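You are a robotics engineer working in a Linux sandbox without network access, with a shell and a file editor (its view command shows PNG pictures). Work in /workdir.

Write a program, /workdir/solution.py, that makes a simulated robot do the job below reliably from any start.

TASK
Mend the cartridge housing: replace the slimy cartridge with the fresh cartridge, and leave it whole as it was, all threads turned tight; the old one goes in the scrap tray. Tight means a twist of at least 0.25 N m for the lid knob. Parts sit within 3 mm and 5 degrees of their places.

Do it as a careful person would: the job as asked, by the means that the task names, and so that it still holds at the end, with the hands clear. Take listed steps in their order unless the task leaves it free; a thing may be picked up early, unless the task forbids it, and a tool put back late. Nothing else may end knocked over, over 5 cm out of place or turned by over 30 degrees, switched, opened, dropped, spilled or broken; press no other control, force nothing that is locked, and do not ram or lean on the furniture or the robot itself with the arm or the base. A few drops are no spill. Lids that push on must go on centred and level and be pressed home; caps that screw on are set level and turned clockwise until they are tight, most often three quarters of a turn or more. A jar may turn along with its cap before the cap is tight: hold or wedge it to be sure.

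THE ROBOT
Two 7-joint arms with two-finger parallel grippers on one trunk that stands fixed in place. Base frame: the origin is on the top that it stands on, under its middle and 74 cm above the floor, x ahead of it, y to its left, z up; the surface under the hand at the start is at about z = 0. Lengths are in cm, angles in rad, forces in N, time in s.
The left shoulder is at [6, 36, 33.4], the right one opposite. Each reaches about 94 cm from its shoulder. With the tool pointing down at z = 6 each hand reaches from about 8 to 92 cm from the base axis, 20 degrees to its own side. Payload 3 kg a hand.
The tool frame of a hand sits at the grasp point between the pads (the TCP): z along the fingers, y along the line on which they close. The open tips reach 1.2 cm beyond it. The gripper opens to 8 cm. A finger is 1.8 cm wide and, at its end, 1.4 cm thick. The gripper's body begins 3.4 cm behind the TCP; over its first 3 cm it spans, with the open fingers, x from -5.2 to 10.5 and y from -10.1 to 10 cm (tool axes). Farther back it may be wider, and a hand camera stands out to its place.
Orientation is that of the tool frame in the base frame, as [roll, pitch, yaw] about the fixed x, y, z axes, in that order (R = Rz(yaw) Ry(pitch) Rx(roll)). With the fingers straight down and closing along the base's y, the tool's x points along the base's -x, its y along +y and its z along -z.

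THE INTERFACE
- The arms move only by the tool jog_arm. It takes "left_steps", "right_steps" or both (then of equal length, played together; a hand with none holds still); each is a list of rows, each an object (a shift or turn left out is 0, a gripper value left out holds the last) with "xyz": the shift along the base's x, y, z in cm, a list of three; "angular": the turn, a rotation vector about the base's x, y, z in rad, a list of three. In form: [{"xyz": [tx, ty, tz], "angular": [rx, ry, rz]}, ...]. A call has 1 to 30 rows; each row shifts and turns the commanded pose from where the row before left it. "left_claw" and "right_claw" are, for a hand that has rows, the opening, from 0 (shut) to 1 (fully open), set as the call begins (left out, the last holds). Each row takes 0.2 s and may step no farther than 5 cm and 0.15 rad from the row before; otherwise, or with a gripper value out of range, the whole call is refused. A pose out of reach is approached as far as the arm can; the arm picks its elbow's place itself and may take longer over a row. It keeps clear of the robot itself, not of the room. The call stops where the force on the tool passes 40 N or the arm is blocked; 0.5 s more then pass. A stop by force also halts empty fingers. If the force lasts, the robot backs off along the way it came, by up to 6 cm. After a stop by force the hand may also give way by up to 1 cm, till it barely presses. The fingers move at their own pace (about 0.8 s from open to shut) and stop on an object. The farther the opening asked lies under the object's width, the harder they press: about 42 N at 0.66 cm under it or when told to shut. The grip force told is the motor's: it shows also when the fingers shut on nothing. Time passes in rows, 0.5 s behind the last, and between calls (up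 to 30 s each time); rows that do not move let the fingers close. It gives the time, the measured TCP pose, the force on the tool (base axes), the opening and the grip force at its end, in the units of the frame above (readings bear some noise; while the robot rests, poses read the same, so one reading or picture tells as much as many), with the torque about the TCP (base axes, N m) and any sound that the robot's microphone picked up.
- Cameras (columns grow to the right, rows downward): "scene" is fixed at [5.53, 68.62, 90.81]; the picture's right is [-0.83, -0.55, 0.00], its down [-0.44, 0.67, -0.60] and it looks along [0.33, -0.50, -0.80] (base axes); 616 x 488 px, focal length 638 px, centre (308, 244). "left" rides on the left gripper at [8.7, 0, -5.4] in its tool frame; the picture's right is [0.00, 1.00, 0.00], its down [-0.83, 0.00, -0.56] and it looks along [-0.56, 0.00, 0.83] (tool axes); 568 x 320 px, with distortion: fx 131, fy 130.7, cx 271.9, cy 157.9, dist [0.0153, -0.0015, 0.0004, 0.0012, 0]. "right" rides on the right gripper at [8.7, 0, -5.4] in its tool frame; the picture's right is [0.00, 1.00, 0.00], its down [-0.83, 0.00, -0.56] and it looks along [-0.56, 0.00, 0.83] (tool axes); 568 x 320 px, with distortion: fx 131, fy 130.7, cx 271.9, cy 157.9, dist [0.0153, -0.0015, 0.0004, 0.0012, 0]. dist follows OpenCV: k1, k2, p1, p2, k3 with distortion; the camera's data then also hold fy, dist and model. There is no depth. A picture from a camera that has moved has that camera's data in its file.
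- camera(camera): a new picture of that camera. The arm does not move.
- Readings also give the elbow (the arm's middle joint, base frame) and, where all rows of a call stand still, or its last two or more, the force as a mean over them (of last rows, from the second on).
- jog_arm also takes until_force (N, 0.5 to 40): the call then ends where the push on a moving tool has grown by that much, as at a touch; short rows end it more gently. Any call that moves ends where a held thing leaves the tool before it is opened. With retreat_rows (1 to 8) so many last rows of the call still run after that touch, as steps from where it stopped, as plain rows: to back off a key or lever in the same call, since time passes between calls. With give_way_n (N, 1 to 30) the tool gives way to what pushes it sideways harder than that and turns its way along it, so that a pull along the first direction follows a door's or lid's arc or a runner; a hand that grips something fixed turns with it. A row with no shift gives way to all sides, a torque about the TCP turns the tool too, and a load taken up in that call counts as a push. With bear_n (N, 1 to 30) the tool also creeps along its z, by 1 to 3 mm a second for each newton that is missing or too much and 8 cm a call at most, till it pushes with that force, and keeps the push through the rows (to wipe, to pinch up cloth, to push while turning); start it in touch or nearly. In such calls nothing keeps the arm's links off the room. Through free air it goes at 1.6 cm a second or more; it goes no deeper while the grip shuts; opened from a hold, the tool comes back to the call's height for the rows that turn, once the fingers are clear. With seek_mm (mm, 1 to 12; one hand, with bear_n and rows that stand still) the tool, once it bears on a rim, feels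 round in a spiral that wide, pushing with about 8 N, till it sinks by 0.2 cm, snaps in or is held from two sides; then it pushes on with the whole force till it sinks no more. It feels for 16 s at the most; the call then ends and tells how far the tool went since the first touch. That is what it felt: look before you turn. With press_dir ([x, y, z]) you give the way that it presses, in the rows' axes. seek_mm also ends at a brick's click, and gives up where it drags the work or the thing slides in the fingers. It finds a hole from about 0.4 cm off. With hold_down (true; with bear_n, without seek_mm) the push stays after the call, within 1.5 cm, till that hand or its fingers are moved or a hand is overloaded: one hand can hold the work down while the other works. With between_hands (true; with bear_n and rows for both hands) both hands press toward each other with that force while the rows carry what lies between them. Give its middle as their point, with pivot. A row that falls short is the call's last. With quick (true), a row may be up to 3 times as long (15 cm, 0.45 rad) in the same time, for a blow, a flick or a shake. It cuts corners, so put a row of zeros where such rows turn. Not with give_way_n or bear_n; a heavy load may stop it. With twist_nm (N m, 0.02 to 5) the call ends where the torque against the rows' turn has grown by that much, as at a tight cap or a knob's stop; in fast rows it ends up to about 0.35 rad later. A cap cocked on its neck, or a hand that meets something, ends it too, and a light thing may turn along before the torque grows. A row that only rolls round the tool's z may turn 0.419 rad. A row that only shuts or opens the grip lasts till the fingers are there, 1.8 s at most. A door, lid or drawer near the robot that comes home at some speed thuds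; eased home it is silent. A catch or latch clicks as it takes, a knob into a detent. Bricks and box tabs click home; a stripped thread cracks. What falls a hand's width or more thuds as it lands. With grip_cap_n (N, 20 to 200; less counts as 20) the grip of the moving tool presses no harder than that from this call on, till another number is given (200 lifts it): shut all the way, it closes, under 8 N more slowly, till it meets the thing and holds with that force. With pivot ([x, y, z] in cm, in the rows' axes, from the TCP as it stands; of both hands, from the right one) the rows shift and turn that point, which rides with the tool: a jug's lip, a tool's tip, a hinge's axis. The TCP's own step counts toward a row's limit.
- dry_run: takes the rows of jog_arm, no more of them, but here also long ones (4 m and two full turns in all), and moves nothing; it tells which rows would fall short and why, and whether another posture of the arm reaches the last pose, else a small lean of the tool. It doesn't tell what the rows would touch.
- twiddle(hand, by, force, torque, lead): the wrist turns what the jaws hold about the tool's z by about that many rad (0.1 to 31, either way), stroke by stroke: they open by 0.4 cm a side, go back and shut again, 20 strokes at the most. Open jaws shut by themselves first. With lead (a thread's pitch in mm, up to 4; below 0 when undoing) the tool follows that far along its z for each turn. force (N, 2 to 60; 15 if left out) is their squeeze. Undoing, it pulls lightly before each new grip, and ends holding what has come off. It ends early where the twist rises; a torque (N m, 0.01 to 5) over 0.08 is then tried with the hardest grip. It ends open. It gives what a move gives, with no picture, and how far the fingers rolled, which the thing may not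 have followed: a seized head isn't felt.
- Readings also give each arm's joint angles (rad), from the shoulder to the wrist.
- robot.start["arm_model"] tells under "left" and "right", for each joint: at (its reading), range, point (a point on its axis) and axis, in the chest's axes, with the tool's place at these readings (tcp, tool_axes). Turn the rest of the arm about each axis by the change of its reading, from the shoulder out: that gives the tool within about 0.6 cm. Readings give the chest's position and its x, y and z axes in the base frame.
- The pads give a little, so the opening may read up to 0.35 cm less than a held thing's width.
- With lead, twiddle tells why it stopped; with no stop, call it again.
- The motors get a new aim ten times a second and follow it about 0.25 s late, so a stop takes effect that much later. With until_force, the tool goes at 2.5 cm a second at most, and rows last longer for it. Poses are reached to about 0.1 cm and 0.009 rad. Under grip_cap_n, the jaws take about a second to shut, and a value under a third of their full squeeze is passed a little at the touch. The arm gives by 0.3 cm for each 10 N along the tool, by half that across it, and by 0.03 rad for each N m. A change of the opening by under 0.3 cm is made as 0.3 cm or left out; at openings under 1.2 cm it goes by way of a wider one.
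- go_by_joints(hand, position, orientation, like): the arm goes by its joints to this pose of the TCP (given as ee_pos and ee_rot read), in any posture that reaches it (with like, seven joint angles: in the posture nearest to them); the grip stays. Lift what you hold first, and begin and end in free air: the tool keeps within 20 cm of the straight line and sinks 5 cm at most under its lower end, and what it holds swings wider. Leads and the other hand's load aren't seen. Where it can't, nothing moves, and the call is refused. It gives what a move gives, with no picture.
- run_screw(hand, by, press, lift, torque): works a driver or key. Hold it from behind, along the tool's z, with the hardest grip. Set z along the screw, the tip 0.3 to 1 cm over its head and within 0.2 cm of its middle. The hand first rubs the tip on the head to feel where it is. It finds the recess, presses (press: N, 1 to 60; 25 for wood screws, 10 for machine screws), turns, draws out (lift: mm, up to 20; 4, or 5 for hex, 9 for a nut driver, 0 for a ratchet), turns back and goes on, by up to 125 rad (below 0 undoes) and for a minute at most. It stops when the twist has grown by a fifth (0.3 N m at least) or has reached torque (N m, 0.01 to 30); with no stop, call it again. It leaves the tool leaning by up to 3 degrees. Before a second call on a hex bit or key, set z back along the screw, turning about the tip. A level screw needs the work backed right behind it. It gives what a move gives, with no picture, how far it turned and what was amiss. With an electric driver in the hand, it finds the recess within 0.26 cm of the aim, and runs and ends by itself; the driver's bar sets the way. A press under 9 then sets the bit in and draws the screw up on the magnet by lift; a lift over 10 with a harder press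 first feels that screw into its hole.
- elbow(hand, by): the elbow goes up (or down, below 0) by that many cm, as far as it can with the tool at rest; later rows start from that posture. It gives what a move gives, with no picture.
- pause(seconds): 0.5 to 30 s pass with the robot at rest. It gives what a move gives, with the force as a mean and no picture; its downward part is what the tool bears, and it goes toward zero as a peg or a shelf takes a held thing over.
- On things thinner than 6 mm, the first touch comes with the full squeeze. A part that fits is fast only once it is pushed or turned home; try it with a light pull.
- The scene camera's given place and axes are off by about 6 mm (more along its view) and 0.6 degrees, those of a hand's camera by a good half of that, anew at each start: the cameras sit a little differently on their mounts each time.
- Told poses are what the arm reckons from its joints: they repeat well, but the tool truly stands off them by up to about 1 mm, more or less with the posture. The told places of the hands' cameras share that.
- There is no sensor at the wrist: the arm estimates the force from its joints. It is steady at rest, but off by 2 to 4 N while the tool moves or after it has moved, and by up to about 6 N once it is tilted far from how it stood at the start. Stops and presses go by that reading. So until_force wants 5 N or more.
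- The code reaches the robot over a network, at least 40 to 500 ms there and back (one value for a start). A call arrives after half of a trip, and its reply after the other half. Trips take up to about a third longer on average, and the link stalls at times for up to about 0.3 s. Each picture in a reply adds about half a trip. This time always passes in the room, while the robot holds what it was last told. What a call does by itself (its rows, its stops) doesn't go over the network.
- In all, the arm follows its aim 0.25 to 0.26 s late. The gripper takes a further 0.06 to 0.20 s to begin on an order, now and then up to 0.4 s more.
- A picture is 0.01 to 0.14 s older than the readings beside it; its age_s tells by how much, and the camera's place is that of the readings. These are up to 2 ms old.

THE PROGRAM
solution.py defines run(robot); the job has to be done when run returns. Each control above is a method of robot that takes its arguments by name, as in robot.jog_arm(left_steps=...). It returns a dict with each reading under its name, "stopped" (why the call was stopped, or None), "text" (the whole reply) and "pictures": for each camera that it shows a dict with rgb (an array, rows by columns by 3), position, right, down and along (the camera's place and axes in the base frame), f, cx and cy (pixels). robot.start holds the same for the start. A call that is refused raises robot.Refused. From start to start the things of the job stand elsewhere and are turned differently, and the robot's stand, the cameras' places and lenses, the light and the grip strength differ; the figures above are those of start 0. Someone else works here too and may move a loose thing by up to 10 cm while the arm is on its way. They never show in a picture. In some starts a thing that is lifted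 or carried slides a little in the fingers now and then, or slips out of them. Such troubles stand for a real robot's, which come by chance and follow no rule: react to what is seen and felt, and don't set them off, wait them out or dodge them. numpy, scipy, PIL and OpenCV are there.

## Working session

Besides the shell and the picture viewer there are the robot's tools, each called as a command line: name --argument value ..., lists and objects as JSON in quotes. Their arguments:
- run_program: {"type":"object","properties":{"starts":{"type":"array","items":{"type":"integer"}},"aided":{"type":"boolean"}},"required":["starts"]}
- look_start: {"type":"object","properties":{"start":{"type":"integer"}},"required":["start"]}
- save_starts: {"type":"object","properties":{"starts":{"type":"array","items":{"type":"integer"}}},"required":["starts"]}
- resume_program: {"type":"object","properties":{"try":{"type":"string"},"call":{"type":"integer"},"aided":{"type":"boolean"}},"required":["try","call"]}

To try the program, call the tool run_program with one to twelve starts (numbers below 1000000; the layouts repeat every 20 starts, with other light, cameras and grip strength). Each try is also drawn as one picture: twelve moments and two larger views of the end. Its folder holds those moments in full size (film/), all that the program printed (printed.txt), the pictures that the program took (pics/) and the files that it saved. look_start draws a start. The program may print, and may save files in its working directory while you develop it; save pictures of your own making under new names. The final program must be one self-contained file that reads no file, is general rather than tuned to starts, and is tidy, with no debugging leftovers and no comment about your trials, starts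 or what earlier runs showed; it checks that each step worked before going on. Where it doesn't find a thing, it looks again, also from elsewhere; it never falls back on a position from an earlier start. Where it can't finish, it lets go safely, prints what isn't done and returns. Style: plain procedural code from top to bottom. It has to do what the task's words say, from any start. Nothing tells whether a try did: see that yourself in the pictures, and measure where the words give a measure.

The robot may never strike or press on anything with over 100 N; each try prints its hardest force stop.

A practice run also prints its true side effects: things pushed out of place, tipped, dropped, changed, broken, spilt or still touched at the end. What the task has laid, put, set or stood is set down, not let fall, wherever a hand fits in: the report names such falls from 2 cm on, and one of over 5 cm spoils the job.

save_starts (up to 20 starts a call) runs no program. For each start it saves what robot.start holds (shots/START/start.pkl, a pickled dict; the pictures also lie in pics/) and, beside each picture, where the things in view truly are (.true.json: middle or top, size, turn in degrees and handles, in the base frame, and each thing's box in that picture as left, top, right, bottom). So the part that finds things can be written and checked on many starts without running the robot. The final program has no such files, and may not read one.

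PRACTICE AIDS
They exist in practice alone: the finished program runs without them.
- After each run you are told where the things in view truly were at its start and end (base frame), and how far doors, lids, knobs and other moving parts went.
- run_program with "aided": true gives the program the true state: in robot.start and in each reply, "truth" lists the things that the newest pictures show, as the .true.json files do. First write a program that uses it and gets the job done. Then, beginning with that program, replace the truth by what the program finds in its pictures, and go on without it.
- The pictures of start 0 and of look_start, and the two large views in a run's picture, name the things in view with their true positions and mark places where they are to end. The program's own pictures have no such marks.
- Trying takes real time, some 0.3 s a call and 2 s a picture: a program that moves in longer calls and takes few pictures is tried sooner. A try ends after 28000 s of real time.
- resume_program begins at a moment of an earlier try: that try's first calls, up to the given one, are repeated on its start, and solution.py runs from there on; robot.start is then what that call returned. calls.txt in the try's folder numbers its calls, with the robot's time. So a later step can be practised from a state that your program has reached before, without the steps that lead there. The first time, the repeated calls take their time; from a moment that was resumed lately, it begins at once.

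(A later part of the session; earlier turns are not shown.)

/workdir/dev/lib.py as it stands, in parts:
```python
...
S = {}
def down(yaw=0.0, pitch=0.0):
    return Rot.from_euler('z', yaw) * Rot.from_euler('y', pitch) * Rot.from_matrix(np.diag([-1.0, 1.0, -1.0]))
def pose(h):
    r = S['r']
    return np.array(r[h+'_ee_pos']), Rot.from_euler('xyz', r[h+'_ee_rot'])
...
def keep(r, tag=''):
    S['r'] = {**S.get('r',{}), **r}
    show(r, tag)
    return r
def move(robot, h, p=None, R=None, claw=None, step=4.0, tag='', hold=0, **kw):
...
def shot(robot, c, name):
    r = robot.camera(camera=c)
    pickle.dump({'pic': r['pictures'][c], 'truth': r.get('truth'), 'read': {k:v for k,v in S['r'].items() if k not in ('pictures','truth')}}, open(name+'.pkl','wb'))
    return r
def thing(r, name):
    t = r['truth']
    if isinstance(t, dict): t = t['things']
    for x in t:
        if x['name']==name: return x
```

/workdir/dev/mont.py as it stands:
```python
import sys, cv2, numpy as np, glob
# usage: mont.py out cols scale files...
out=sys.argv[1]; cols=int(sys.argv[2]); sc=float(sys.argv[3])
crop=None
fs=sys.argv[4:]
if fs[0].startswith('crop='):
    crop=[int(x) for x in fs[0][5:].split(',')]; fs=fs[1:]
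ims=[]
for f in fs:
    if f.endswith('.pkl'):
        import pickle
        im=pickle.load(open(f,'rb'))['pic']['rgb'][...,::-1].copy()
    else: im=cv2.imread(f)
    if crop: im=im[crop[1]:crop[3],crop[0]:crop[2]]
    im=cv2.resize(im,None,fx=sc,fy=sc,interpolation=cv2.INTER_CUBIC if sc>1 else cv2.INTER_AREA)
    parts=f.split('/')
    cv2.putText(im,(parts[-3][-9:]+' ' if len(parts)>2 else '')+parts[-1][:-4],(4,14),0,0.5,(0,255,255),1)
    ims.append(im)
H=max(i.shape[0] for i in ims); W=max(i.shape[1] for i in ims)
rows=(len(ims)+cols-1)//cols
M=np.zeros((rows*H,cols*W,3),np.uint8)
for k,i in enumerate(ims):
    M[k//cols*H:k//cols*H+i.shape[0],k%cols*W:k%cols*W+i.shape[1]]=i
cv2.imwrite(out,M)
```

View /workdir/pics/v.png

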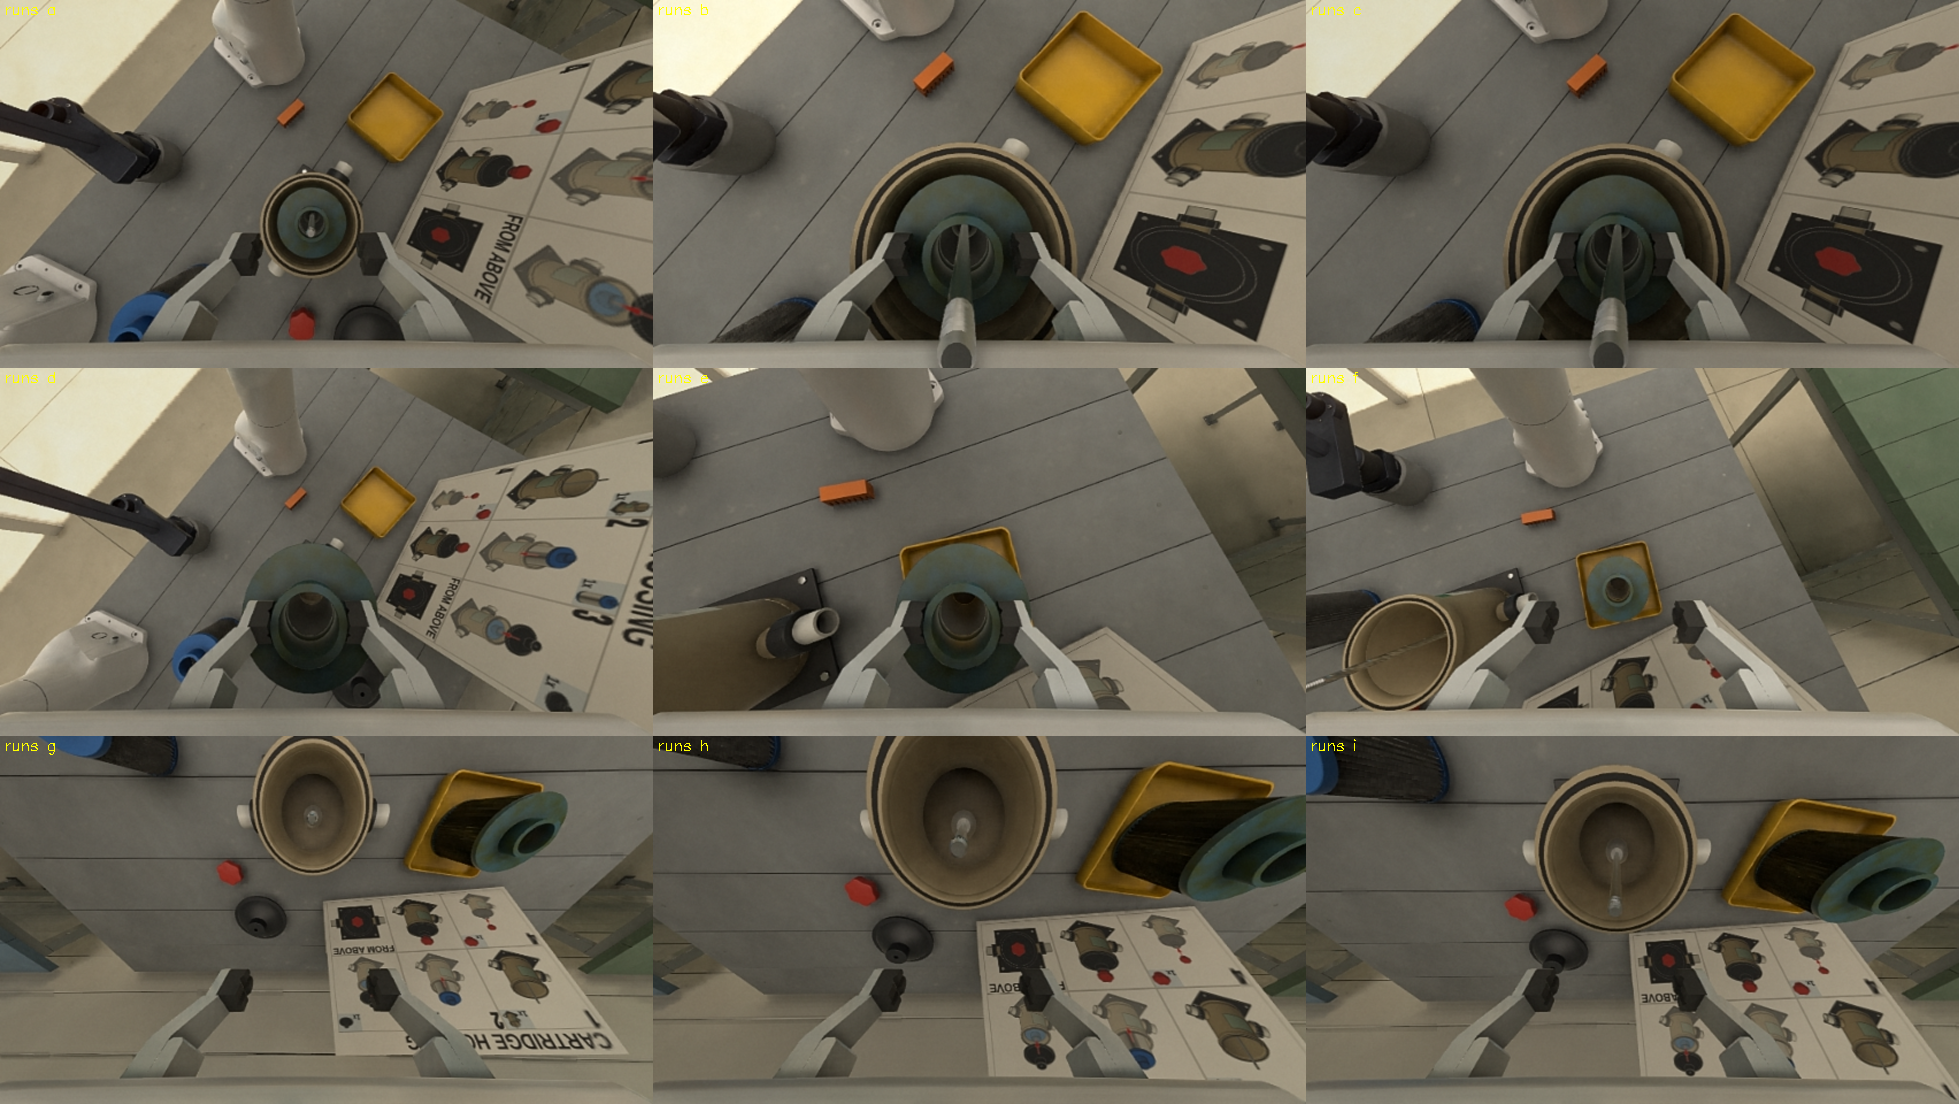

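View /workdir/pics/v2.png

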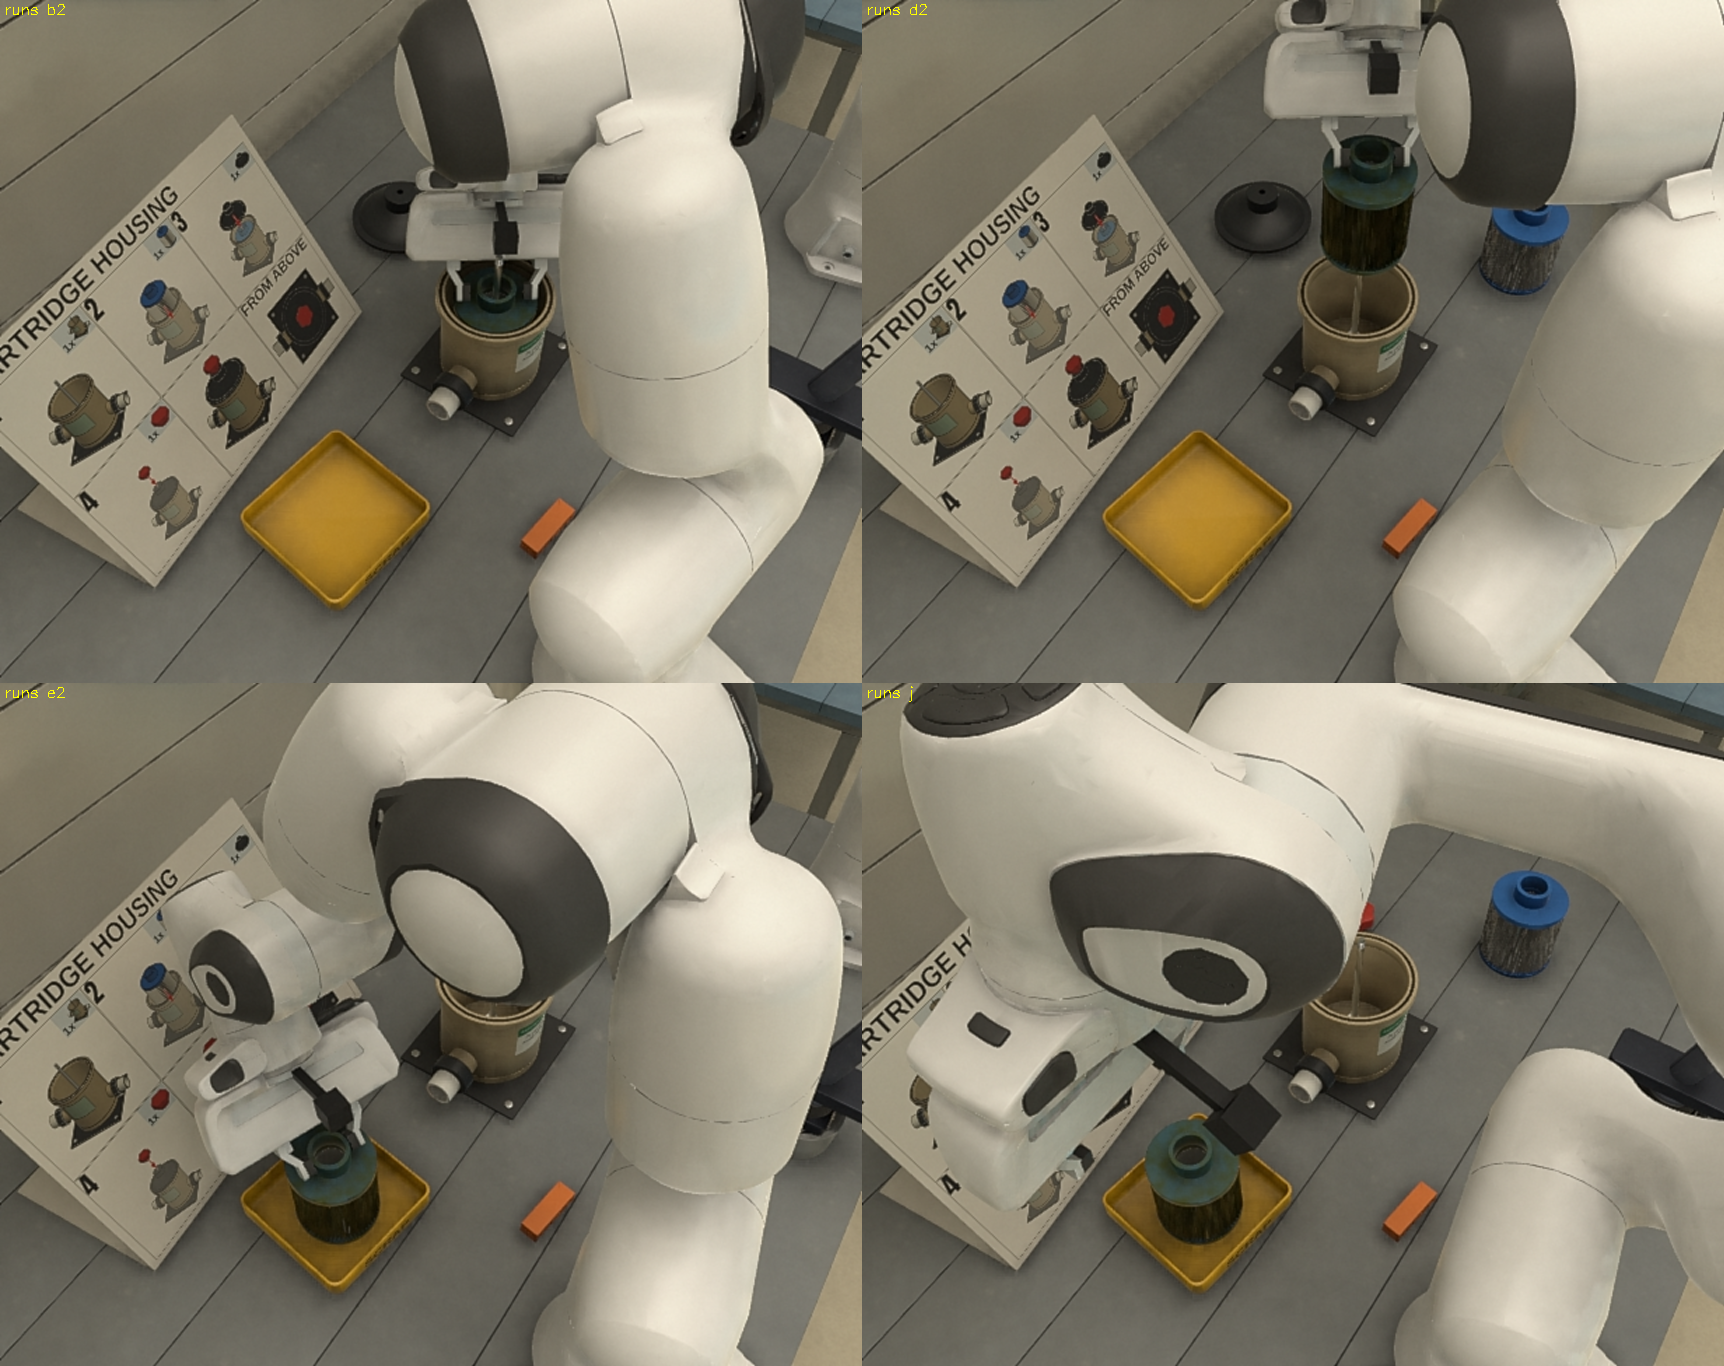

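```bash
cd /workdir; tail -2 runs/008_start0/calls.txt; cat > dev/e7.py <<'EOF'
def T(r,n):
    t=thing(r,n)
    if t: print('   ',n,t['centre'],t['yaw'],t['tilt'],t['foot_top_z'])
    return t
def run(robot):
    S['hands']=('right',); S['q']=1
    h='right'
    keep(robot.pause(seconds=0.5),'start')
    yaw=np.radians(45); R=down(yaw,np.radians(41)); u=np.array([np.cos(yaw),np.sin(yaw),0])
    c=np.array([35,10,0.]); f=np.array([24.7,-15.4,0])
    move(robot,h,f+[0,0,30],R,claw=0.9)
    shot(robot,h,'a')
    move(robot,h,f+[0,0,15]+0.1*u,R,step=3)
    shot(robot,h,'b')
    move(robot,h,f+[0,0,12.15]+0.1*u,R,step=0.5,until_force=6)
    move(robot,h,claw=0,hold=3,grip_cap_n=200)
    r=shot(robot,h,'c'); T(r,'fresh cartridge')
    move(robot,h,f+[0,0,34],R,step=3)
    r=move(robot,h,c+[0,0,34]+0.1*u,R,step=3);  T(r,'fresh cartridge')
    r=shot(robot,h,'d')
    r=move(robot,h,c+[0,0,16]+0.1*u,R,step=1,until_force=6);  T(r,'fresh cartridge')
    r=move(robot,h,c+[0,0,13.5]+0.1*u,R,step=0.2,until_force=6);  T(r,'fresh cartridge')
    r=shot(robot,h,'e')
    move(robot,h,claw=0.75,hold=3)
    r=move(robot,h,c+[0,0,25]+0.5*u,R,step=2);  T(r,'fresh cartridge')
    r=shot(robot,h,'f'); T(r,'fresh cartridge')
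    R=down(np.radians(30))
    l=np.array([57.9,-4,0])
    move(robot,h,l+[0,0,27],R,claw=1)
    move(robot,h,l+[0,0,5.2],R,step=3)
    move(robot,h,claw=0,hold=3)
    move(robot,h,l+[0,0,28],R,step=3)
    r=move(robot,h,c+[0,0,28],R,step=3); 
    r=shot(robot,h,'g'); T(r,'housing lid')
    r=move(robot,h,c+[0,0,17.3],R,step=0.3,until_force=6); T(r,'housing lid')
    r=shot(robot,h,'h'); T(r,'housing lid')
EOF
cat dev/lib.py dev/e7.py > solution.py
```

```text
77 231.2 s jog_arm
78 231.3 s camera
```

resume_program --try "runs/008_start0" --call 77 --aided true

```text
start 0: the program ran to its end; ended at 281 s after 25 calls; force stops 0; side effects: cf lid is still touched; picture: runs/009_start0/film.png
truly, at the start (base frame, cm): fresh cartridge middle [24.7, -15.4, 6.3], turned 170.0 degrees; housing lid middle [35.0, 10.0, 15.6], turned -90.0 degrees; lid knob middle [35.0, 10.0, 19.9], turned -90.0 degrees; scrap top [37.7, 37.7, 0.4], turned -98.0 degrees; leaflet middle [60.5, 34.2, 13.3], turned -85.0 degrees; scrap tray middle [37.7, 37.7, 1.5], turned -98.0 degrees; housing tank middle [35.0, 10.0, 9.9], turned -90.0 degrees
truly, at the end (base frame, cm): fresh cartridge middle [35.0, 10.0, 8.3], turned 175.0 degrees; housing lid middle [35.1, 10.1, 17.3], turned -90.0 degrees; lid knob middle [45.1, -7.9, 1.4], turned -90.0 degrees; slimy cartridge middle [37.6, 37.8, 6.7], turned -55.0 degrees; scrap top [37.7, 37.7, 0.4], turned -98.0 degrees; housing tank middle [35.0, 10.0, 9.9], turned -90.0 degrees; spacer comb middle [18.0, 26.0, 1.0], turned -99.0 degrees; scrap tray middle [37.7, 37.7, 1.5], turned -98.0 degrees; leaflet middle [60.5, 34.2, 13.3], turned -85.0 degrees
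.6, 34.3]
move t=254.5 stop=None r p[35.08, 10.02, 16.14] r[3.141, -0.709, -2.362] F[-1.6, -0.3, 0.2] M[-0.22, -0.08, 0.0] gap4.15 gf39.7 q[0.731, 0.649, 0.283, 1.588, -0.014, 1.618, 0.244]
    fresh cartridge [35.0, 10.0, 10.2] 175.0 0 [3.9, 16.5]
move t=257.7 stop=stopped in row 13 (right hand): the force on the tool changed by as much as was asked; the commanded pose now lies on the row's line, as far along as the tool got r p[35.13, 10.08, 14.25] r[3.14, -0.715, -2.353] F[-1.1, -1.0, 1.9] M[-0.1, -0.31, 0.12] gap4.15 gf39.0 q[0.737, 0.686, 0.279, 1.58, -0.024, 1.599, 0.237]
    fresh cartridge [35.1, 10.0, 8.3] 175.0 1 [2.0, 14.6]
move t=259.4 stop=None r p[35.13, 10.08, 14.24] r[3.14, -0.715, -2.353] F[-1.0, -0.5, 1.3] M[-0.11, -0.29, 0.14] gap5.95 gf0.0 q[0.737, 0.686, 0.279, 1.58, -0.024, 1.599, 0.237]
move t=261.2 stop=None r p[35.35, 10.31, 24.96] r[3.14, -0.715, -2.353] F[-1.9, 0.0, 1.5] M[-0.28, -0.35, 0.06] gap5.95 gf0.2 q[0.723, 0.562, 0.3, 1.494, 0.005, 1.805, 0.248]
    fresh cartridge [35.0, 10.0, 8.3] 175.0 0 [2.0, 14.5]
    fresh cartridge [35.0, 10.0, 8.3] 175.0 0 [2.0, 14.5]
move t=264.2 stop=None r p[57.86, -3.8, 26.98] r[3.14, -0.005, -2.622] F[0.2, 2.2, 0.7] M[-0.46, 0.04, -0.19] gap7.94 gf0.0 q[0.433, 0.25, 0.131, 1.906, -0.037, 0.993, 0.059]
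move t=267.2 stop=None r p[57.94, -4.15, 5.24] r[-3.135, 0.002, -2.621] F[0.6, 1.6, 0.1] M[-0.41, 0.05, -0.14] gap7.94 gf0.1 q[0.457, 0.62, 0.093, 1.974, -0.115, 0.55, 0.11]
move t=269.0 stop=None r p[57.91, -4.17, 5.23] r[-3.134, 0.002, -2.614] F[0.1, 1.4, 0.1] M[-0.21, 0.15, -0.19] gap4.38 gf42.1 q[0.456, 0.62, 0.094, 1.976, -0.117, 0.55, 0.105]
move t=271.2 stop=None r p[57.88, -4.05, 28.07] r[3.14, 0.003, -2.622] F[-0.2, 1.6, -0.6] M[-0.31, 0.04, -0.41] gap4.38 gf42.3 q[0.415, 0.232, 0.147, 1.906, -0.038, 1.004, 0.058]
move t=273.6 stop=None r p[34.99, 10.01, 27.95] r[3.133, -0.002, -2.614] F[0.9, 1.9, -0.6] M[-0.38, 0.09, -0.16] gap4.38 gf41.8 q[0.649, 0.049, 0.36, 2.155, -0.01, 0.939, 0.489]
    housing lid [35.1, 10.1, 25.6] -90.0 1 [22.6, 28.7]
move t=280.4 stop=stopped in row 30 (right hand): the force on the tool changed by as much as was asked; the commanded pose now lies on the row's line, as far along as the tool got r p[34.96, 9.97, 19.58] r[-3.14, -0.004, -2.623] F[-1.0, 0.5, -0.4] M[-0.27, -0.12, -0.24] gap4.38 gf42.0 q[0.66, 0.185, 0.351, 2.225, -0.093, 0.747, 0.555]
    housing lid [35.1, 10.1, 17.3] -90.0 0 [14.3, 20.2]
    housing lid [35.1, 10.1, 17.3] -90.0 0 [14.3, 20.2]
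```

```bash
cd /workdir; cat > dev/pr.sh <<'EOF'
#!/bin/bash
sed 's/stopped in row \([0-9]*\).*tool got/TOUCH \1/' $1/printed.txt | cut -c1-${2:-260}
EOF
chmod +x dev/pr.sh; dev/pr.sh runs/009_start0 | head -14; python3 dev/mont.py pics/v.png 3 1.15 runs/009_start0/[abcdefgh].pkl; tail -3 runs/009_start0/calls.txt
```

```text
start t=232.3 stop=None r p[30.06, -54.9, 45.06] r[-3.141, 0.001, -3.141] F[-0.8, 1.4, -0.2] M[-0.4, -0.06, -0.2] gap8.0 gf0.1 q[0.098, -0.963, -0.494, 2.452, -0.4, 1.59, -0.209]
move t=235.1 stop=None r p[24.61, -15.4, 29.96] r[-3.136, -0.722, -2.356] F[-2.9, 0.2, 1.6] M[-0.24, -0.35, 0.02] gap7.2 gf0.1 q[0.592, -0.312, 0.22, 2.47, 0.056, 1.7, -0.026]
move t=237.7 stop=None r p[24.72, -15.41, 15.05] r[3.135, -0.71, -2.351] F[-2.8, -0.7, 1.2] M[0.05, -0.41, 0.07] gap7.2 gf0.1 q[0.576, -0.016, 0.241, 2.616, 0.03, 1.251, 0.009]
move t=239.6 stop=None r p[24.75, -15.34, 12.14] r[-3.141, -0.714, -2.363] F[-2.1, 0.1, 0.8] M[-0.05, -0.42, 0.0] gap7.2 gf0.1 q[0.574, 0.072, 0.241, 2.615, 0.01, 1.171, 0.035]
move t=241.4 stop=None r p[24.75, -15.32, 12.16] r[3.138, -0.714, -2.361] F[-2.2, 0.5, 0.8] M[-0.11, -0.42, 0.05] gap4.19 gf40.9 q[0.574, 0.072, 0.241, 2.615, 0.012, 1.171, 0.031]
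    fresh cartridge [24.6, -15.4, 6.3] 171.0 0 [0.0, 12.5]
move t=243.9 stop=None r p[24.7, -15.42, 33.98] r[-3.136, -0.717, -2.358] F[-2.8, 0.0, 1.1] M[-0.09, -0.5, 0.1] gap4.19 gf41.0 q[0.611, -0.356, 0.192, 2.403, 0.051, 1.806, -0.026]
move t=246.5 stop=None r p[35.1, 10.06, 33.9] r[3.14, -0.717, -2.351] F[-0.6, 0.1, 0.0] M[-0.25, -0.3, -0.01] gap4.15 gf38.8 q[0.728, 0.497, 0.304, 1.365, 0.03, 1.997, 0.26]
    fresh cartridge [35.0, 10.0, 28.0] 175.0 1 [21.6, 34.3]
move t=254.5 stop=None r p[35.08, 10.02, 16.14] r[3.141, -0.709, -2.362] F[-1.6, -0.3, 0.2] M[-0.22, -0.08, 0.0] gap4.15 gf39.7 q[0.731, 0.649, 0.283, 1.588, -0.014, 1.618, 0.244]
    fresh cartridge [35.0, 10.0, 10.2] 175.0 0 [3.9, 16.5]
move t=257.7 stop=TOUCH 13 r p[35.13, 10.08, 14.25] r[3.14, -0.715, -2.353] F[-1.1, -1.0, 1.9] M[-0.1, -0.31, 0.12] gap4.15 gf39.0 q[0.737, 0.686, 0.279, 1.58, -0.024, 1.599, 0.237]
    fresh cartridge [35.1, 10.0, 8.3] 175.0 1 [2.0, 14.6]
move t=259.4 stop=None r p[35.13, 10.08, 14.24] r[3.14, -0.715, -2.353] F[-1.0, -0.5, 1.3] M[-0.11, -0.29, 0.14] gap5.95 gf0.0 q[0.737, 0.686, 0.279, 1.58, -0.024, 1.599, 0.237]
100 273.8 s camera
101 280.4 s jog_arm
102 280.5 s camera
```

View /workdir/pics/v.png

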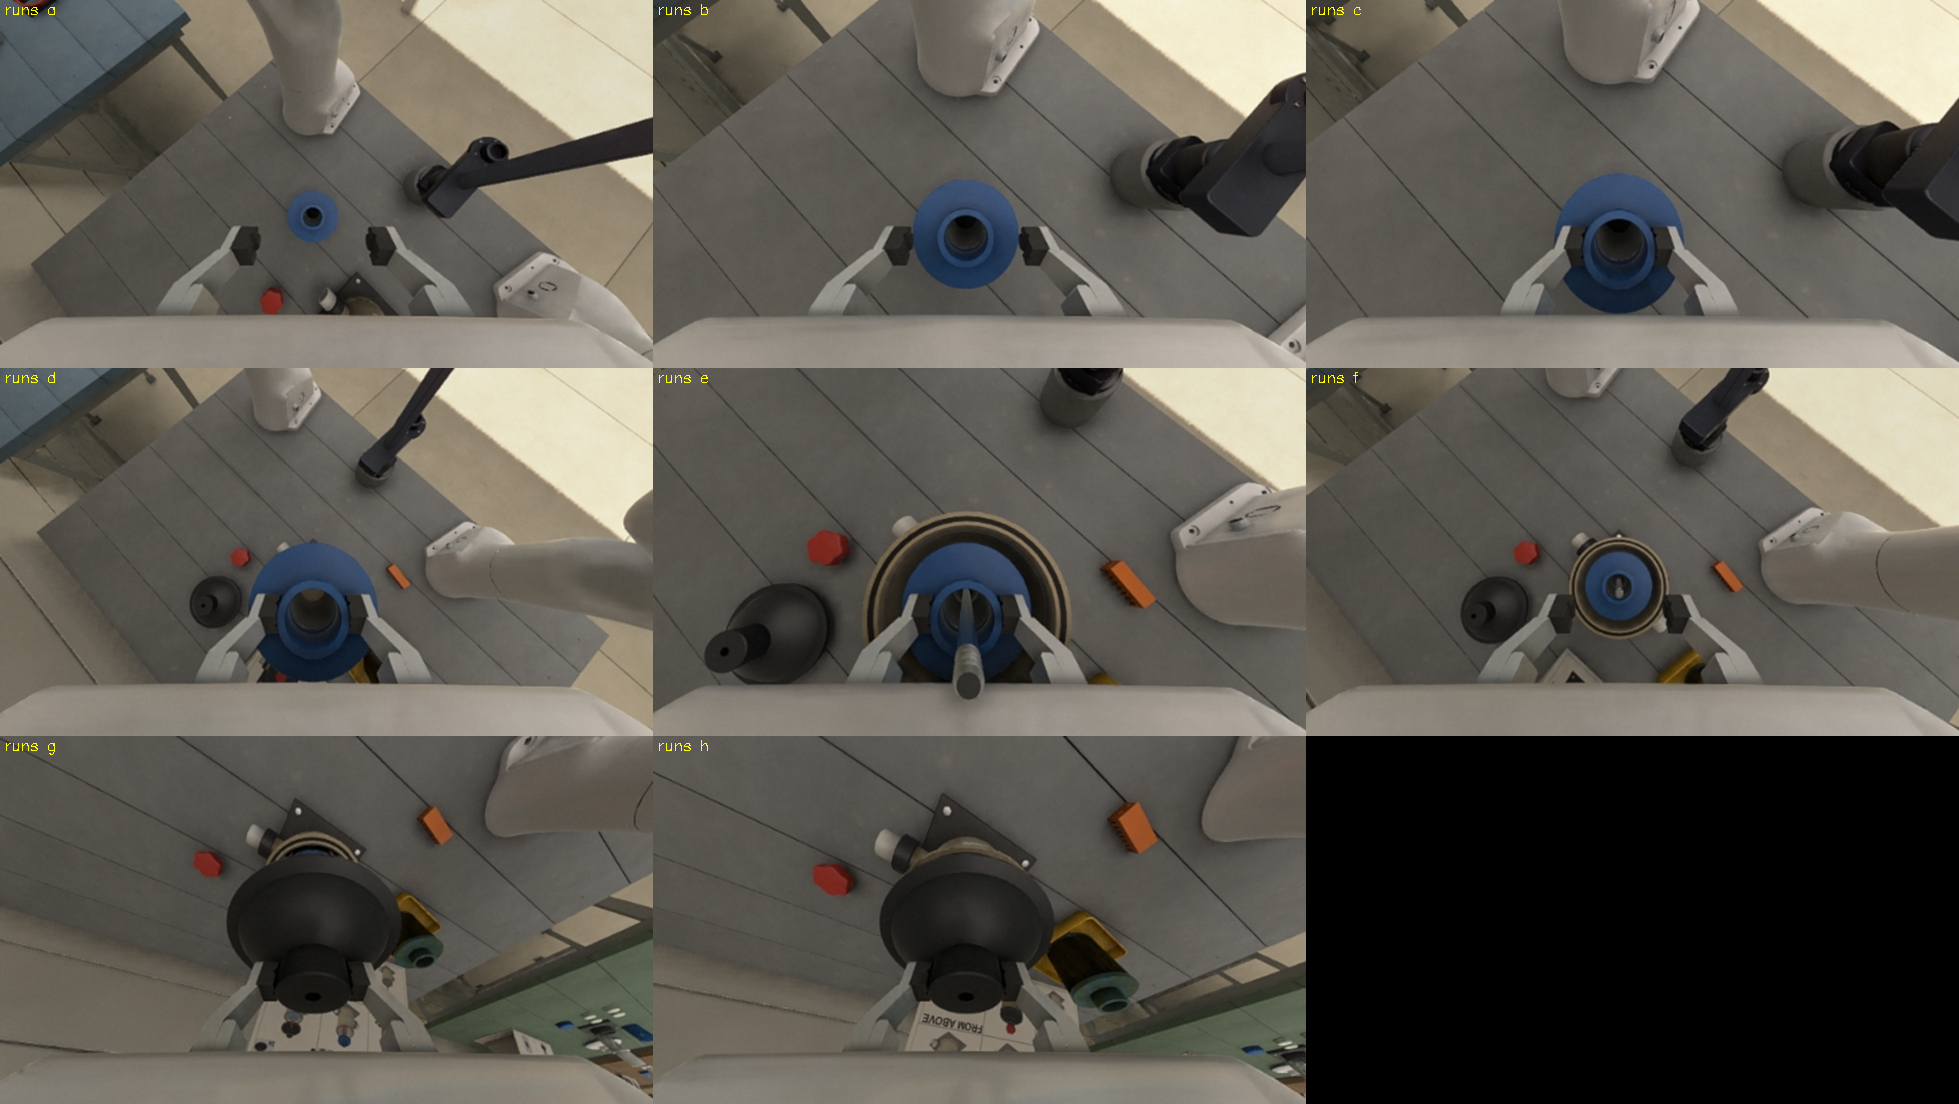

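```bash
cd /workdir; cat >> dev/lib.py <<'EOF'
def T(r,n):
    t=thing(r,n)
    if t: print('   ',n,t['centre'],t['yaw'],t['tilt'],t['foot_top_z'])
    return t
def still(robot,h,n=3,tag='still',**kw):
    return keep(robot.jog_arm(**{h+'_steps':[{'xyz':[0,0,0]}]*n},**kw),tag)
EOF
cat > dev/e8.py <<'EOF'
def run(robot):
    S['hands']=('right',)
    h='right'
    keep(robot.pause(seconds=0.5),'start')
    R=down(np.radians(30)); c=np.array([34.88,9.88,0.])
    r=shot(robot,h,'a')
    for off in ([0,0],[0.07,0],[0,-0.12],[0.2,0],[0,0.3],[-0.3,0.25]):
        print('OFFSET',off)
        o=np.array(off+[0])
        move(robot,h,c+o+[0,0,21],R,step=0.5)
        r=move(robot,h,c+o+[0,0,20.2],R,step=0.3); T(r,'housing lid')
        r=move(robot,h,c+o+[0,0,17.3],R,step=0.15,until_force=5); T(r,'housing lid')
        if pose(h)[0][2]>19:
            r=still(robot,h,3,bear_n=10,seek_mm=5); T(r,'housing lid')
        p,_=pose(h)
        move(robot,h,[p[0],p[1],21],step=0.5)
EOF
cat dev/lib.py dev/e8.py > solution.py
```

```text
(no output)
```

resume_program --try "runs/009_start0" --call 101 --aided true

```text
start 0: the program ran to its end; ended at 323 s after 32 calls; force stops 6, the hardest at 40 N; side effects: cf tank is still touched; picture: runs/010_start0/film.png
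truly, at the start (base frame, cm): fresh cartridge middle [24.7, -15.4, 6.3], turned 170.0 degrees; housing lid middle [35.0, 10.0, 15.6], turned -90.0 degrees; lid knob middle [35.0, 10.0, 19.9], turned -90.0 degrees; scrap top [37.7, 37.7, 0.4], turned -98.0 degrees; leaflet middle [60.5, 34.2, 13.3], turned -85.0 degrees; scrap tray middle [37.7, 37.7, 1.5], turned -98.0 degrees; housing tank middle [35.0, 10.0, 9.9], turned -90.0 degrees
truly, at the end (base frame, cm): fresh cartridge middle [24.7, -15.3, 6.3], turned 173.0 degrees; housing lid middle [57.9, -4.0, 2.9], turned -90.0 degrees; lid knob middle [45.1, -7.9, 1.4], turned -90.0 degrees; slimy cartridge middle [37.6, 37.8, 6.7], turned -55.0 degrees; scrap top [37.7, 37.7, 0.4], turned -98.0 degrees; housing tank middle [35.0, 10.0, 9.9], turned -90.0 degrees; spacer comb middle [18.0, 26.0, 1.0], turned -99.0 degrees; scrap tray middle [37.7, 37.7, 1.5], turned -98.0 degrees; leaflet middle [60.5, 34.2, 13.3], turned -85.0 degrees

    housing lid [57.9, -4.0, 2.9] -90.0 0 [0.0, 5.8]
move t=308.1 stop=stopped in row 3 (right hand): the force on the tool changed by as much as was asked; the commanded pose now lies on the row's line, as far along as the tool got r p[34.88, 10.13, 20.99] r[-3.141, 0.0, -2.618] F[0.1, 2.3, 0.1] M[-0.32, 0.26, -0.27] gap0.0 gf0.0
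    TEXT: ['stops so far: 4, the hardest at 40 N']
    housing lid [57.9, -4.0, 2.9] -90.0 0 [0.0, 5.8]
still t=314.5 stop=stopped in row 3 (right hand): the force on the tool passed its limit at 40 N (the readings are from after the stop); the commanded pose is now the measured one r p[34.67, 10.47, 20.98] r[-3.141, 0.0, -2.618] F[1.1, 1.0, 2.2] M[-0.25, 0.12, -0.18] gap0.0 gf0.2
    TEXT: ['the right tool went since the first touch: [-0.23, 0.33, 0.0]', 'stops so far: 5, the hardest at 40 N']
    housing lid [57.9, -4.0, 2.9] -90.0 0 [0.0, 5.8]
move t=315.3 stop=None r p[34.63, 10.47, 20.98] r[-3.141, 0.0, -2.618] F[0.3, 0.8, 1.1] M[-0.25, 0.13, -0.19] gap0.0 gf0.1
    TEXT: ['stops so far: 5, the hardest at 40 N']
OFFSET [-0.3, 0.25]
move t=316.1 stop=None r p[34.54, 10.18, 20.98] r[-3.141, 0.0, -2.618] F[-0.2, 0.5, 1.3] M[-0.28, 0.15, -0.09] gap0.0 gf0.0
    TEXT: ['stops so far: 5, the hardest at 40 N']
move t=317.3 stop=None r p[34.55, 10.18, 20.98] r[-3.141, 0.005, -2.618] F[-4.6, -3.0, 16.3] M[-0.32, 0.18, -0.1] gap0.01 gf0.2
    TEXT: ['stops so far: 5, the hardest at 40 N']
    housing lid [57.9, -4.0, 2.9] -90.0 0 [0.0, 5.8]
move t=318.5 stop=stopped in row 3 (right hand): the force on the tool changed by as much as was asked; the commanded pose now lies on the row's line, as far along as the tool got r p[34.55, 10.19, 20.98] r[-3.141, 0.005, -2.618] F[0.2, 1.0, 1.9] M[-0.41, 0.16, -0.1] gap0.0 gf0.1
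    TEXT: ['stops so far: 5, the hardest at 40 N']
    housing lid [57.9, -4.0, 2.9] -90.0 0 [0.0, 5.8]
still t=322.2 stop=stopped in row 3 (right hand): the force on the tool passed its limit at 40 N (the readings are from after the stop); the commanded pose is now the measured one r p[34.37, 10.39, 20.96] r[-3.14, -0.004, -2.618] F[1.0, 1.0, 1.3] M[-0.27, 0.1, -0.04] gap0.01 gf0.4
    TEXT: ['the right tool went since the first touch: [-0.23, 0.27, 0.0]', 'stops so far: 6, the hardest at 40 N']
    housing lid [57.9, -4.0, 2.9] -90.0 0 [0.0, 5.8]
move t=323.0 stop=None r p[34.34, 10.41, 20.96] r[3.142, -0.004, -2.618] F[0.4, 1.3, 1.0] M[-0.26, 0.09, -0.03] gap0.0 gf0.3
    TEXT: ['stops so far: 6, the hardest at 40 N']
```

```bash
cd /workdir; dev/pr.sh runs/010_start0 400
```

```text
start t=272.2 stop=None r p[35.03, 10.13, 26.0] r[3.138, 0.007, -2.618] F[0.2, 2.2, 0.3] M[-0.66, -0.04, -0.02] gap0.0 gf32.3
OFFSET [0, 0]
move t=275.2 stop=None r p[34.87, 9.91, 21.0] r[-3.138, 0.0, -2.618] F[-0.6, 1.3, 0.3] M[-0.39, -0.24, -0.02] gap0.0 gf32.1
move t=276.5 stop=None r p[34.87, 9.92, 20.98] r[-3.14, 0.003, -2.618] F[-5.6, -1.6, 15.5] M[-0.44, -0.19, -0.03] gap0.0 gf32.0
    housing lid [57.9, -4.0, 2.9] -90.0 0 [0.0, 5.8]
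move t=277.6 stop=TOUCH 2 r p[34.87, 9.91, 20.98] r[-3.14, 0.003, -2.618] F[-0.5, 0.9, 1.2] M[-0.43, -0.24, -0.08] gap0.0 gf32.2
    housing lid [57.9, -4.0, 2.9] -90.0 0 [0.0, 5.8]
still t=280.0 stop=stopped in row 3 (right hand): the force on the tool passed its limit at 40 N (the readings are from after the stop); the commanded pose is now the measured one r p[34.94, 9.93, 20.96] r[-3.14, 0.003, -2.618] F[-0.1, 0.5, 2.0] M[-0.43, -0.19, -0.15] gap0.0 gf0.0
    TEXT: ['the right tool went since the first touch: [0.07, 0.03, 0.0]', 'stops so far: 1, the hardest at 40 N']
    housing lid [57.9, -4.0, 2.9] -90.0 0 [0.0, 5.8]
move t=280.8 stop=None r p[34.91, 9.96, 20.96] r[-3.14, 0.003, -2.618] F[-0.3, 1.3, 1.3] M[-0.44, -0.16, -0.16] gap0.0 gf0.0
    TEXT: ['stops so far: 1, the hardest at 40 N']
OFFSET [0.07, 0]
move t=281.6 stop=None r p[34.97, 9.85, 21.08] r[-3.14, 0.003, -2.618] F[-0.9, 1.5, 0.8] M[-0.43, -0.15, -0.26] gap0.0 gf0.0
    TEXT: ['stops so far: 1, the hardest at 40 N']
move t=282.8 stop=None r p[34.98, 9.86, 20.97] r[-3.14, 0.0, -2.618] F[-4.9, -7.4, 19.3] M[-0.68, -0.22, -0.31] gap0.0 gf0.0
    TEXT: ['stops so far: 1, the hardest at 40 N']
    housing lid [57.9, -4.0, 2.9] -90.0 0 [0.0, 5.8]
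move t=284.0 stop=TOUCH 3 r p[34.98, 9.87, 20.97] r[-3.14, -0.004, -2.618] F[-0.9, 1.0, 1.8] M[-0.44, -0.03, -0.27] gap0.0 gf0.7
    TEXT: ['stops so far: 1, the hardest at 40 N']
    housing lid [57.9, -4.0, 2.9] -90.0 0 [0.0, 5.8]
still t=288.0 stop=stopped in row 3 (right hand): the force on the tool passed its limit at 40 N (the readings are from after the stop); the commanded pose is now the measured one r p[35.13, 10.09, 20.98] r[-3.14, -0.004, -2.618] F[-0.7, 0.8, 2.0] M[-0.39, -0.1, -0.23] gap0.0 gf0.0
    TEXT: ['the right tool went since the first touch: [0.17, 0.22, 0.0]', 'stops so far: 2, the hardest at 40 N']
    housing lid [57.9, -4.0, 2.9] -90.0 0 [0.0, 5.8]
move t=288.9 stop=None r p[35.11, 10.1, 20.98] r[-3.14, -0.002, -2.616] F[-0.3, 1.1, 0.8] M[-0.35, -0.1, -0.24] gap0.0 gf0.1
    TEXT: ['stops so far: 2, the hardest at 40 N']
OFFSET [0, -0.12]
move t=289.7 stop=None r p[34.87, 9.77, 20.99] r[-3.14, -0.002, -2.618] F[-0.2, 1.3, 1.1] M[-0.41, -0.1, -0.2] gap0.0 gf0.2
    TEXT: ['stops so far: 2, the hardest at 40 N']
move t=290.9 stop=None r p[34.86, 9.76, 20.99] r[-3.14, 0.0, -2.618] F[-4.1, -4.4, 16.7] M[-0.47, -0.08, -0.21] gap0.0 gf0.1
    TEXT: ['stops so far: 2, the hardest at 40 N']
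    housing lid [57.9, -4.0, 2.9] -90.0 0 [0.0, 5.8]
move t=292.0 stop=TOUCH 2 r p[34.86, 9.76, 20.99] r[-3.14, 0.002, -2.616] F[-0.2, 0.3, 2.4] M[-0.44, 0.03, -0.19] gap0.0 gf0.0
    TEXT: ['stops so far: 2, the hardest at 40 N']
    housing lid [57.9, -4.0, 2.9] -90.0 0 [0.0, 5.8]
still t=296.0 stop=stopped in row 3 (right hand): the force on the tool passed its limit at 40 N (the readings are from after the stop); the commanded pose is now the measured one r p[34.54, 10.08, 20.97] r[-3.14, 0.002, -2.616] F[-1.1, -0.4, 2.0] M[-0.36, -0.04, -0.21] gap0.0 gf0.1
    TEXT: ['the right tool went since the first touch: [-0.34, 0.3, 0.0]', 'stops so far: 3, the hardest at 40 N']
    housing lid [57.9, -4.0, 2.9] -90.0 0 [0.0, 5.8]
move t=296.9 stop=None r p[34.56, 10.08, 20.97] r[-3.14, 0.002, -2.616] F[-0.7, 0.3, 0.9] M[-0.32, -0.02, -0.21] gap0.0 gf0.0
    TEXT: ['stops so far: 3, the hardest at 40 N']
OFFSET [0.2, 0]
move t=297.9 stop=None r p[35.12, 9.89, 21.05] r[-3.14, 0.002, -2.618] F[-1.2, 1.5, 0.7] M[-0.42, -0.17, -0.18] gap0.0 gf0.2
    TEXT: ['stops so far: 3, the hardest at 40 N']
move t=299.1 stop=None r p[35.08, 9.88, 20.98] r[3.141, 0.003, -2.616] F[-5.3, -5.0, 18.4] M[-0.49, -0.09, -0.22] gap0.0 gf0.2
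    TEXT: ['stops so far: 3, the hardest at 40 N']
    housing lid [57.9, -4.0, 2.9] -90.0 0 [0.0, 5.8]
move t=300.4 stop=TOUCH 3 r p[35.08, 9.89, 20.98] r[-3.14, 0.0, -2.616] F[-0.9, 1.8, 0.9] M[-0.51, -0.1, -0.2] gap0.0 gf0.0
    TEXT: ['stops so far: 3, the hardest at 40 N']
    housing lid [57.9, -4.0, 2.9] -90.0 0 [0.0, 5.8]
still t=304.0 stop=stopped in row 3 (right hand): the force on the tool passed its limit at 40 N (the readings are from after the stop); the commanded pose is now the measured one r p[34.88, 10.31, 20.96] r[3.14, -0.001, -2.618] F[-0.9, 1.9, 0.7] M[-0.26, -0.07, -0.3] gap0.0 gf0.1
    TEXT: ['the right tool went since the first touch: [-0.19, 0.4, 0.0]', 'stops so far: 4, the hardest at 40 N']
    housing lid [57.9, -4.0, 2.9] -90.0 0 [0.0, 5.8]
move t=304.8 stop=None r p[34.9, 10.29, 20.96] r[3.14, -0.001, -2.618] F[-0.8, 1.7, 0.4] M[-0.28, -0.08, -0.3] gap0.0 gf0.1
    TEXT: ['stops so far: 4, the hardest at 40 N']
OFFSET [0, 0.3]
move t=305.6 stop=None r p[34.95, 10.2, 21.07] r[3.14, -0.001, -2.618] F[-0.4, 1.8, 0.1] M[-0.36, 0.07, -0.31] gap0.0 gf0.1
    TEXT: ['stops so far: 4, the hardest at 40 N']
move t=306.8 stop=None r p[34.89, 10.14, 20.99] r[-3.141, 0.003, -2.618] F[-3.9, -3.5, 18.1] M[-0.49, 0.15, -0.33] gap0.0 gf0.1
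    TEXT: ['stops so far: 4, the hardest at 40 N']
    housing lid [57.9, -4.0, 2.9] -90.0 0 [0.0, 5.8]
move t=308.1 stop=TOUCH 3 r p[34.88, 10.13, 20.99] r[-3.141, 0.0, -2.618] F[0.1, 2.3, 0.1] M[-0.32, 0.26, -0.27] gap0.0 gf0.0
    TEXT: ['stops so far: 4, the hardest at 40 N']
    housing lid [57.9, -4.0, 2.9] -90.0 0 [0.0, 5.8]
still t=314.5 stop=stopped in row 3 (right hand): the force on the tool passed its limit at 40 N (the readings are from after the stop); the commanded pose is now the measured one r p[34.67, 10.47, 20.98] r[-3.141, 0.0, -2.618] F[1.1, 1.0, 2.2] M[-0.25, 0.12, -0.18] gap0.0 gf0.2
    TEXT: ['the right tool went since the first touch: [-0.23, 0.33, 0.0]', 'stops so far: 5, the hardest at 40 N']
    housing lid [57.9, -4.0, 2.9] -90.0 0 [0.0, 5.8]
move t=315.3 stop=None r p[34.63, 10.47, 20.98] r[-3.141, 0.0, -2.618] F[0.3, 0.8, 1.1] M[-0.25, 0.13, -0.19] gap0.0 gf0.1
    TEXT: ['stops so far: 5, the hardest at 40 N']
OFFSET [-0.3, 0.25]
move t=316.1 stop=None r p[34.54, 10.18, 20.98] r[-3.141, 0.0, -2.618] F[-0.2, 0.5, 1.3] M[-0.28, 0.15, -0.09] gap0.0 gf0.0
    TEXT: ['stops so far: 5, the hardest at 40 N']
move t=317.3 stop=None r p[34.55, 10.18, 20.98] r[-3.141, 0.005, -2.618] F[-4.6, -3.0, 16.3] M[-0.32, 0.18, -0.1] gap0.01 gf0.2
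    TEXT: ['stops so far: 5, the hardest at 40 N']
    housing lid [57.9, -4.0, 2.9] -90.0 0 [0.0, 5.8]
move t=318.5 stop=TOUCH 3 r p[34.55, 10.19, 20.98] r[-3.141, 0.005, -2.618] F[0.2, 1.0, 1.9] M[-0.41, 0.16, -0.1] gap0.0 gf0.1
    TEXT: ['stops so far: 5, the hardest at 40 N']
    housing lid [57.9, -4.0, 2.9] -90.0 0 [0.0, 5.8]
still t=322.2 stop=stopped in row 3 (right hand): the force on the tool passed its limit at 40 N (the readings are from after the stop); the commanded pose is now the measured one r p[34.37, 10.39, 20.96] r[-3.14, -0.004, -2.618] F[1.0, 1.0, 1.3] M[-0.27, 0.1, -0.04] gap0.01 gf0.4
    TEXT: ['the right tool went since the first touch: [-0.23, 0.27, 0.0]', 'stops so far: 6, the hardest at 40 N']
    housing lid [57.9, -4.0, 2.9] -90.0 0 [0.0, 5.8]
move t=323.0 stop=None r p[34.34, 10.41, 20.96] r[3.142, -0.004, -2.618] F[0.4, 1.3, 1.0] M[-0.26, 0.09, -0.03] gap0.0 gf0.3
    TEXT: ['stops so far: 6, the hardest at 40 N']
```

```bash
cd /workdir; paste <(sed -n 70,102p runs/009_start0/calls.txt) <(sed -n 70,102p runs/010_start0/calls.txt)
```

```text
70 224.5 s jog_arm	70 224.5 s jog_arm
71 224.6 s camera	71 224.6 s camera
72 225.8 s jog_arm	72 225.8 s jog_arm
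73 225.9 s camera	73 225.9 s camera
74 226.8 s jog_arm	74 226.8 s jog_arm
75 226.9 s camera	75 226.9 s camera
76 228.4 s jog_arm	76 228.4 s jog_arm
77 231.2 s jog_arm	77 231.2 s jog_arm
78 232.3 s pause	78 232.3 s pause
79 235.1 s jog_arm	79 235.1 s jog_arm
80 235.2 s camera	80 235.2 s camera
81 237.7 s jog_arm	81 237.7 s jog_arm
82 237.8 s camera	82 237.8 s camera
83 239.6 s jog_arm	83 239.6 s jog_arm
84 241.4 s jog_arm	84 241.4 s jog_arm
85 241.6 s camera	85 241.6 s camera
86 243.9 s jog_arm	86 243.0 s jog_arm
87 246.5 s jog_arm	87 245.6 s jog_arm
88 246.6 s camera	88 245.7 s camera
89 254.5 s jog_arm	89 247.7 s jog_arm
90 257.7 s jog_arm	90 248.9 s jog_arm
91 257.8 s camera	91 249.0 s camera
92 259.4 s jog_arm	92 251.1 s jog_arm
93 261.2 s jog_arm	93 252.9 s jog_arm
94 261.4 s camera	94 253.0 s camera
95 264.2 s jog_arm	95 255.1 s jog_arm
96 267.2 s jog_arm	96 257.3 s jog_arm
97 269.0 s jog_arm	97 259.5 s jog_arm
98 271.2 s jog_arm	98 261.7 s jog_arm
99 273.6 s jog_arm	99 264.3 s jog_arm
100 273.8 s camera	100 264.4 s camera
101 280.4 s jog_arm	101 271.1 s jog_arm
102 280.5 s camera	102 272.2 s pause
```

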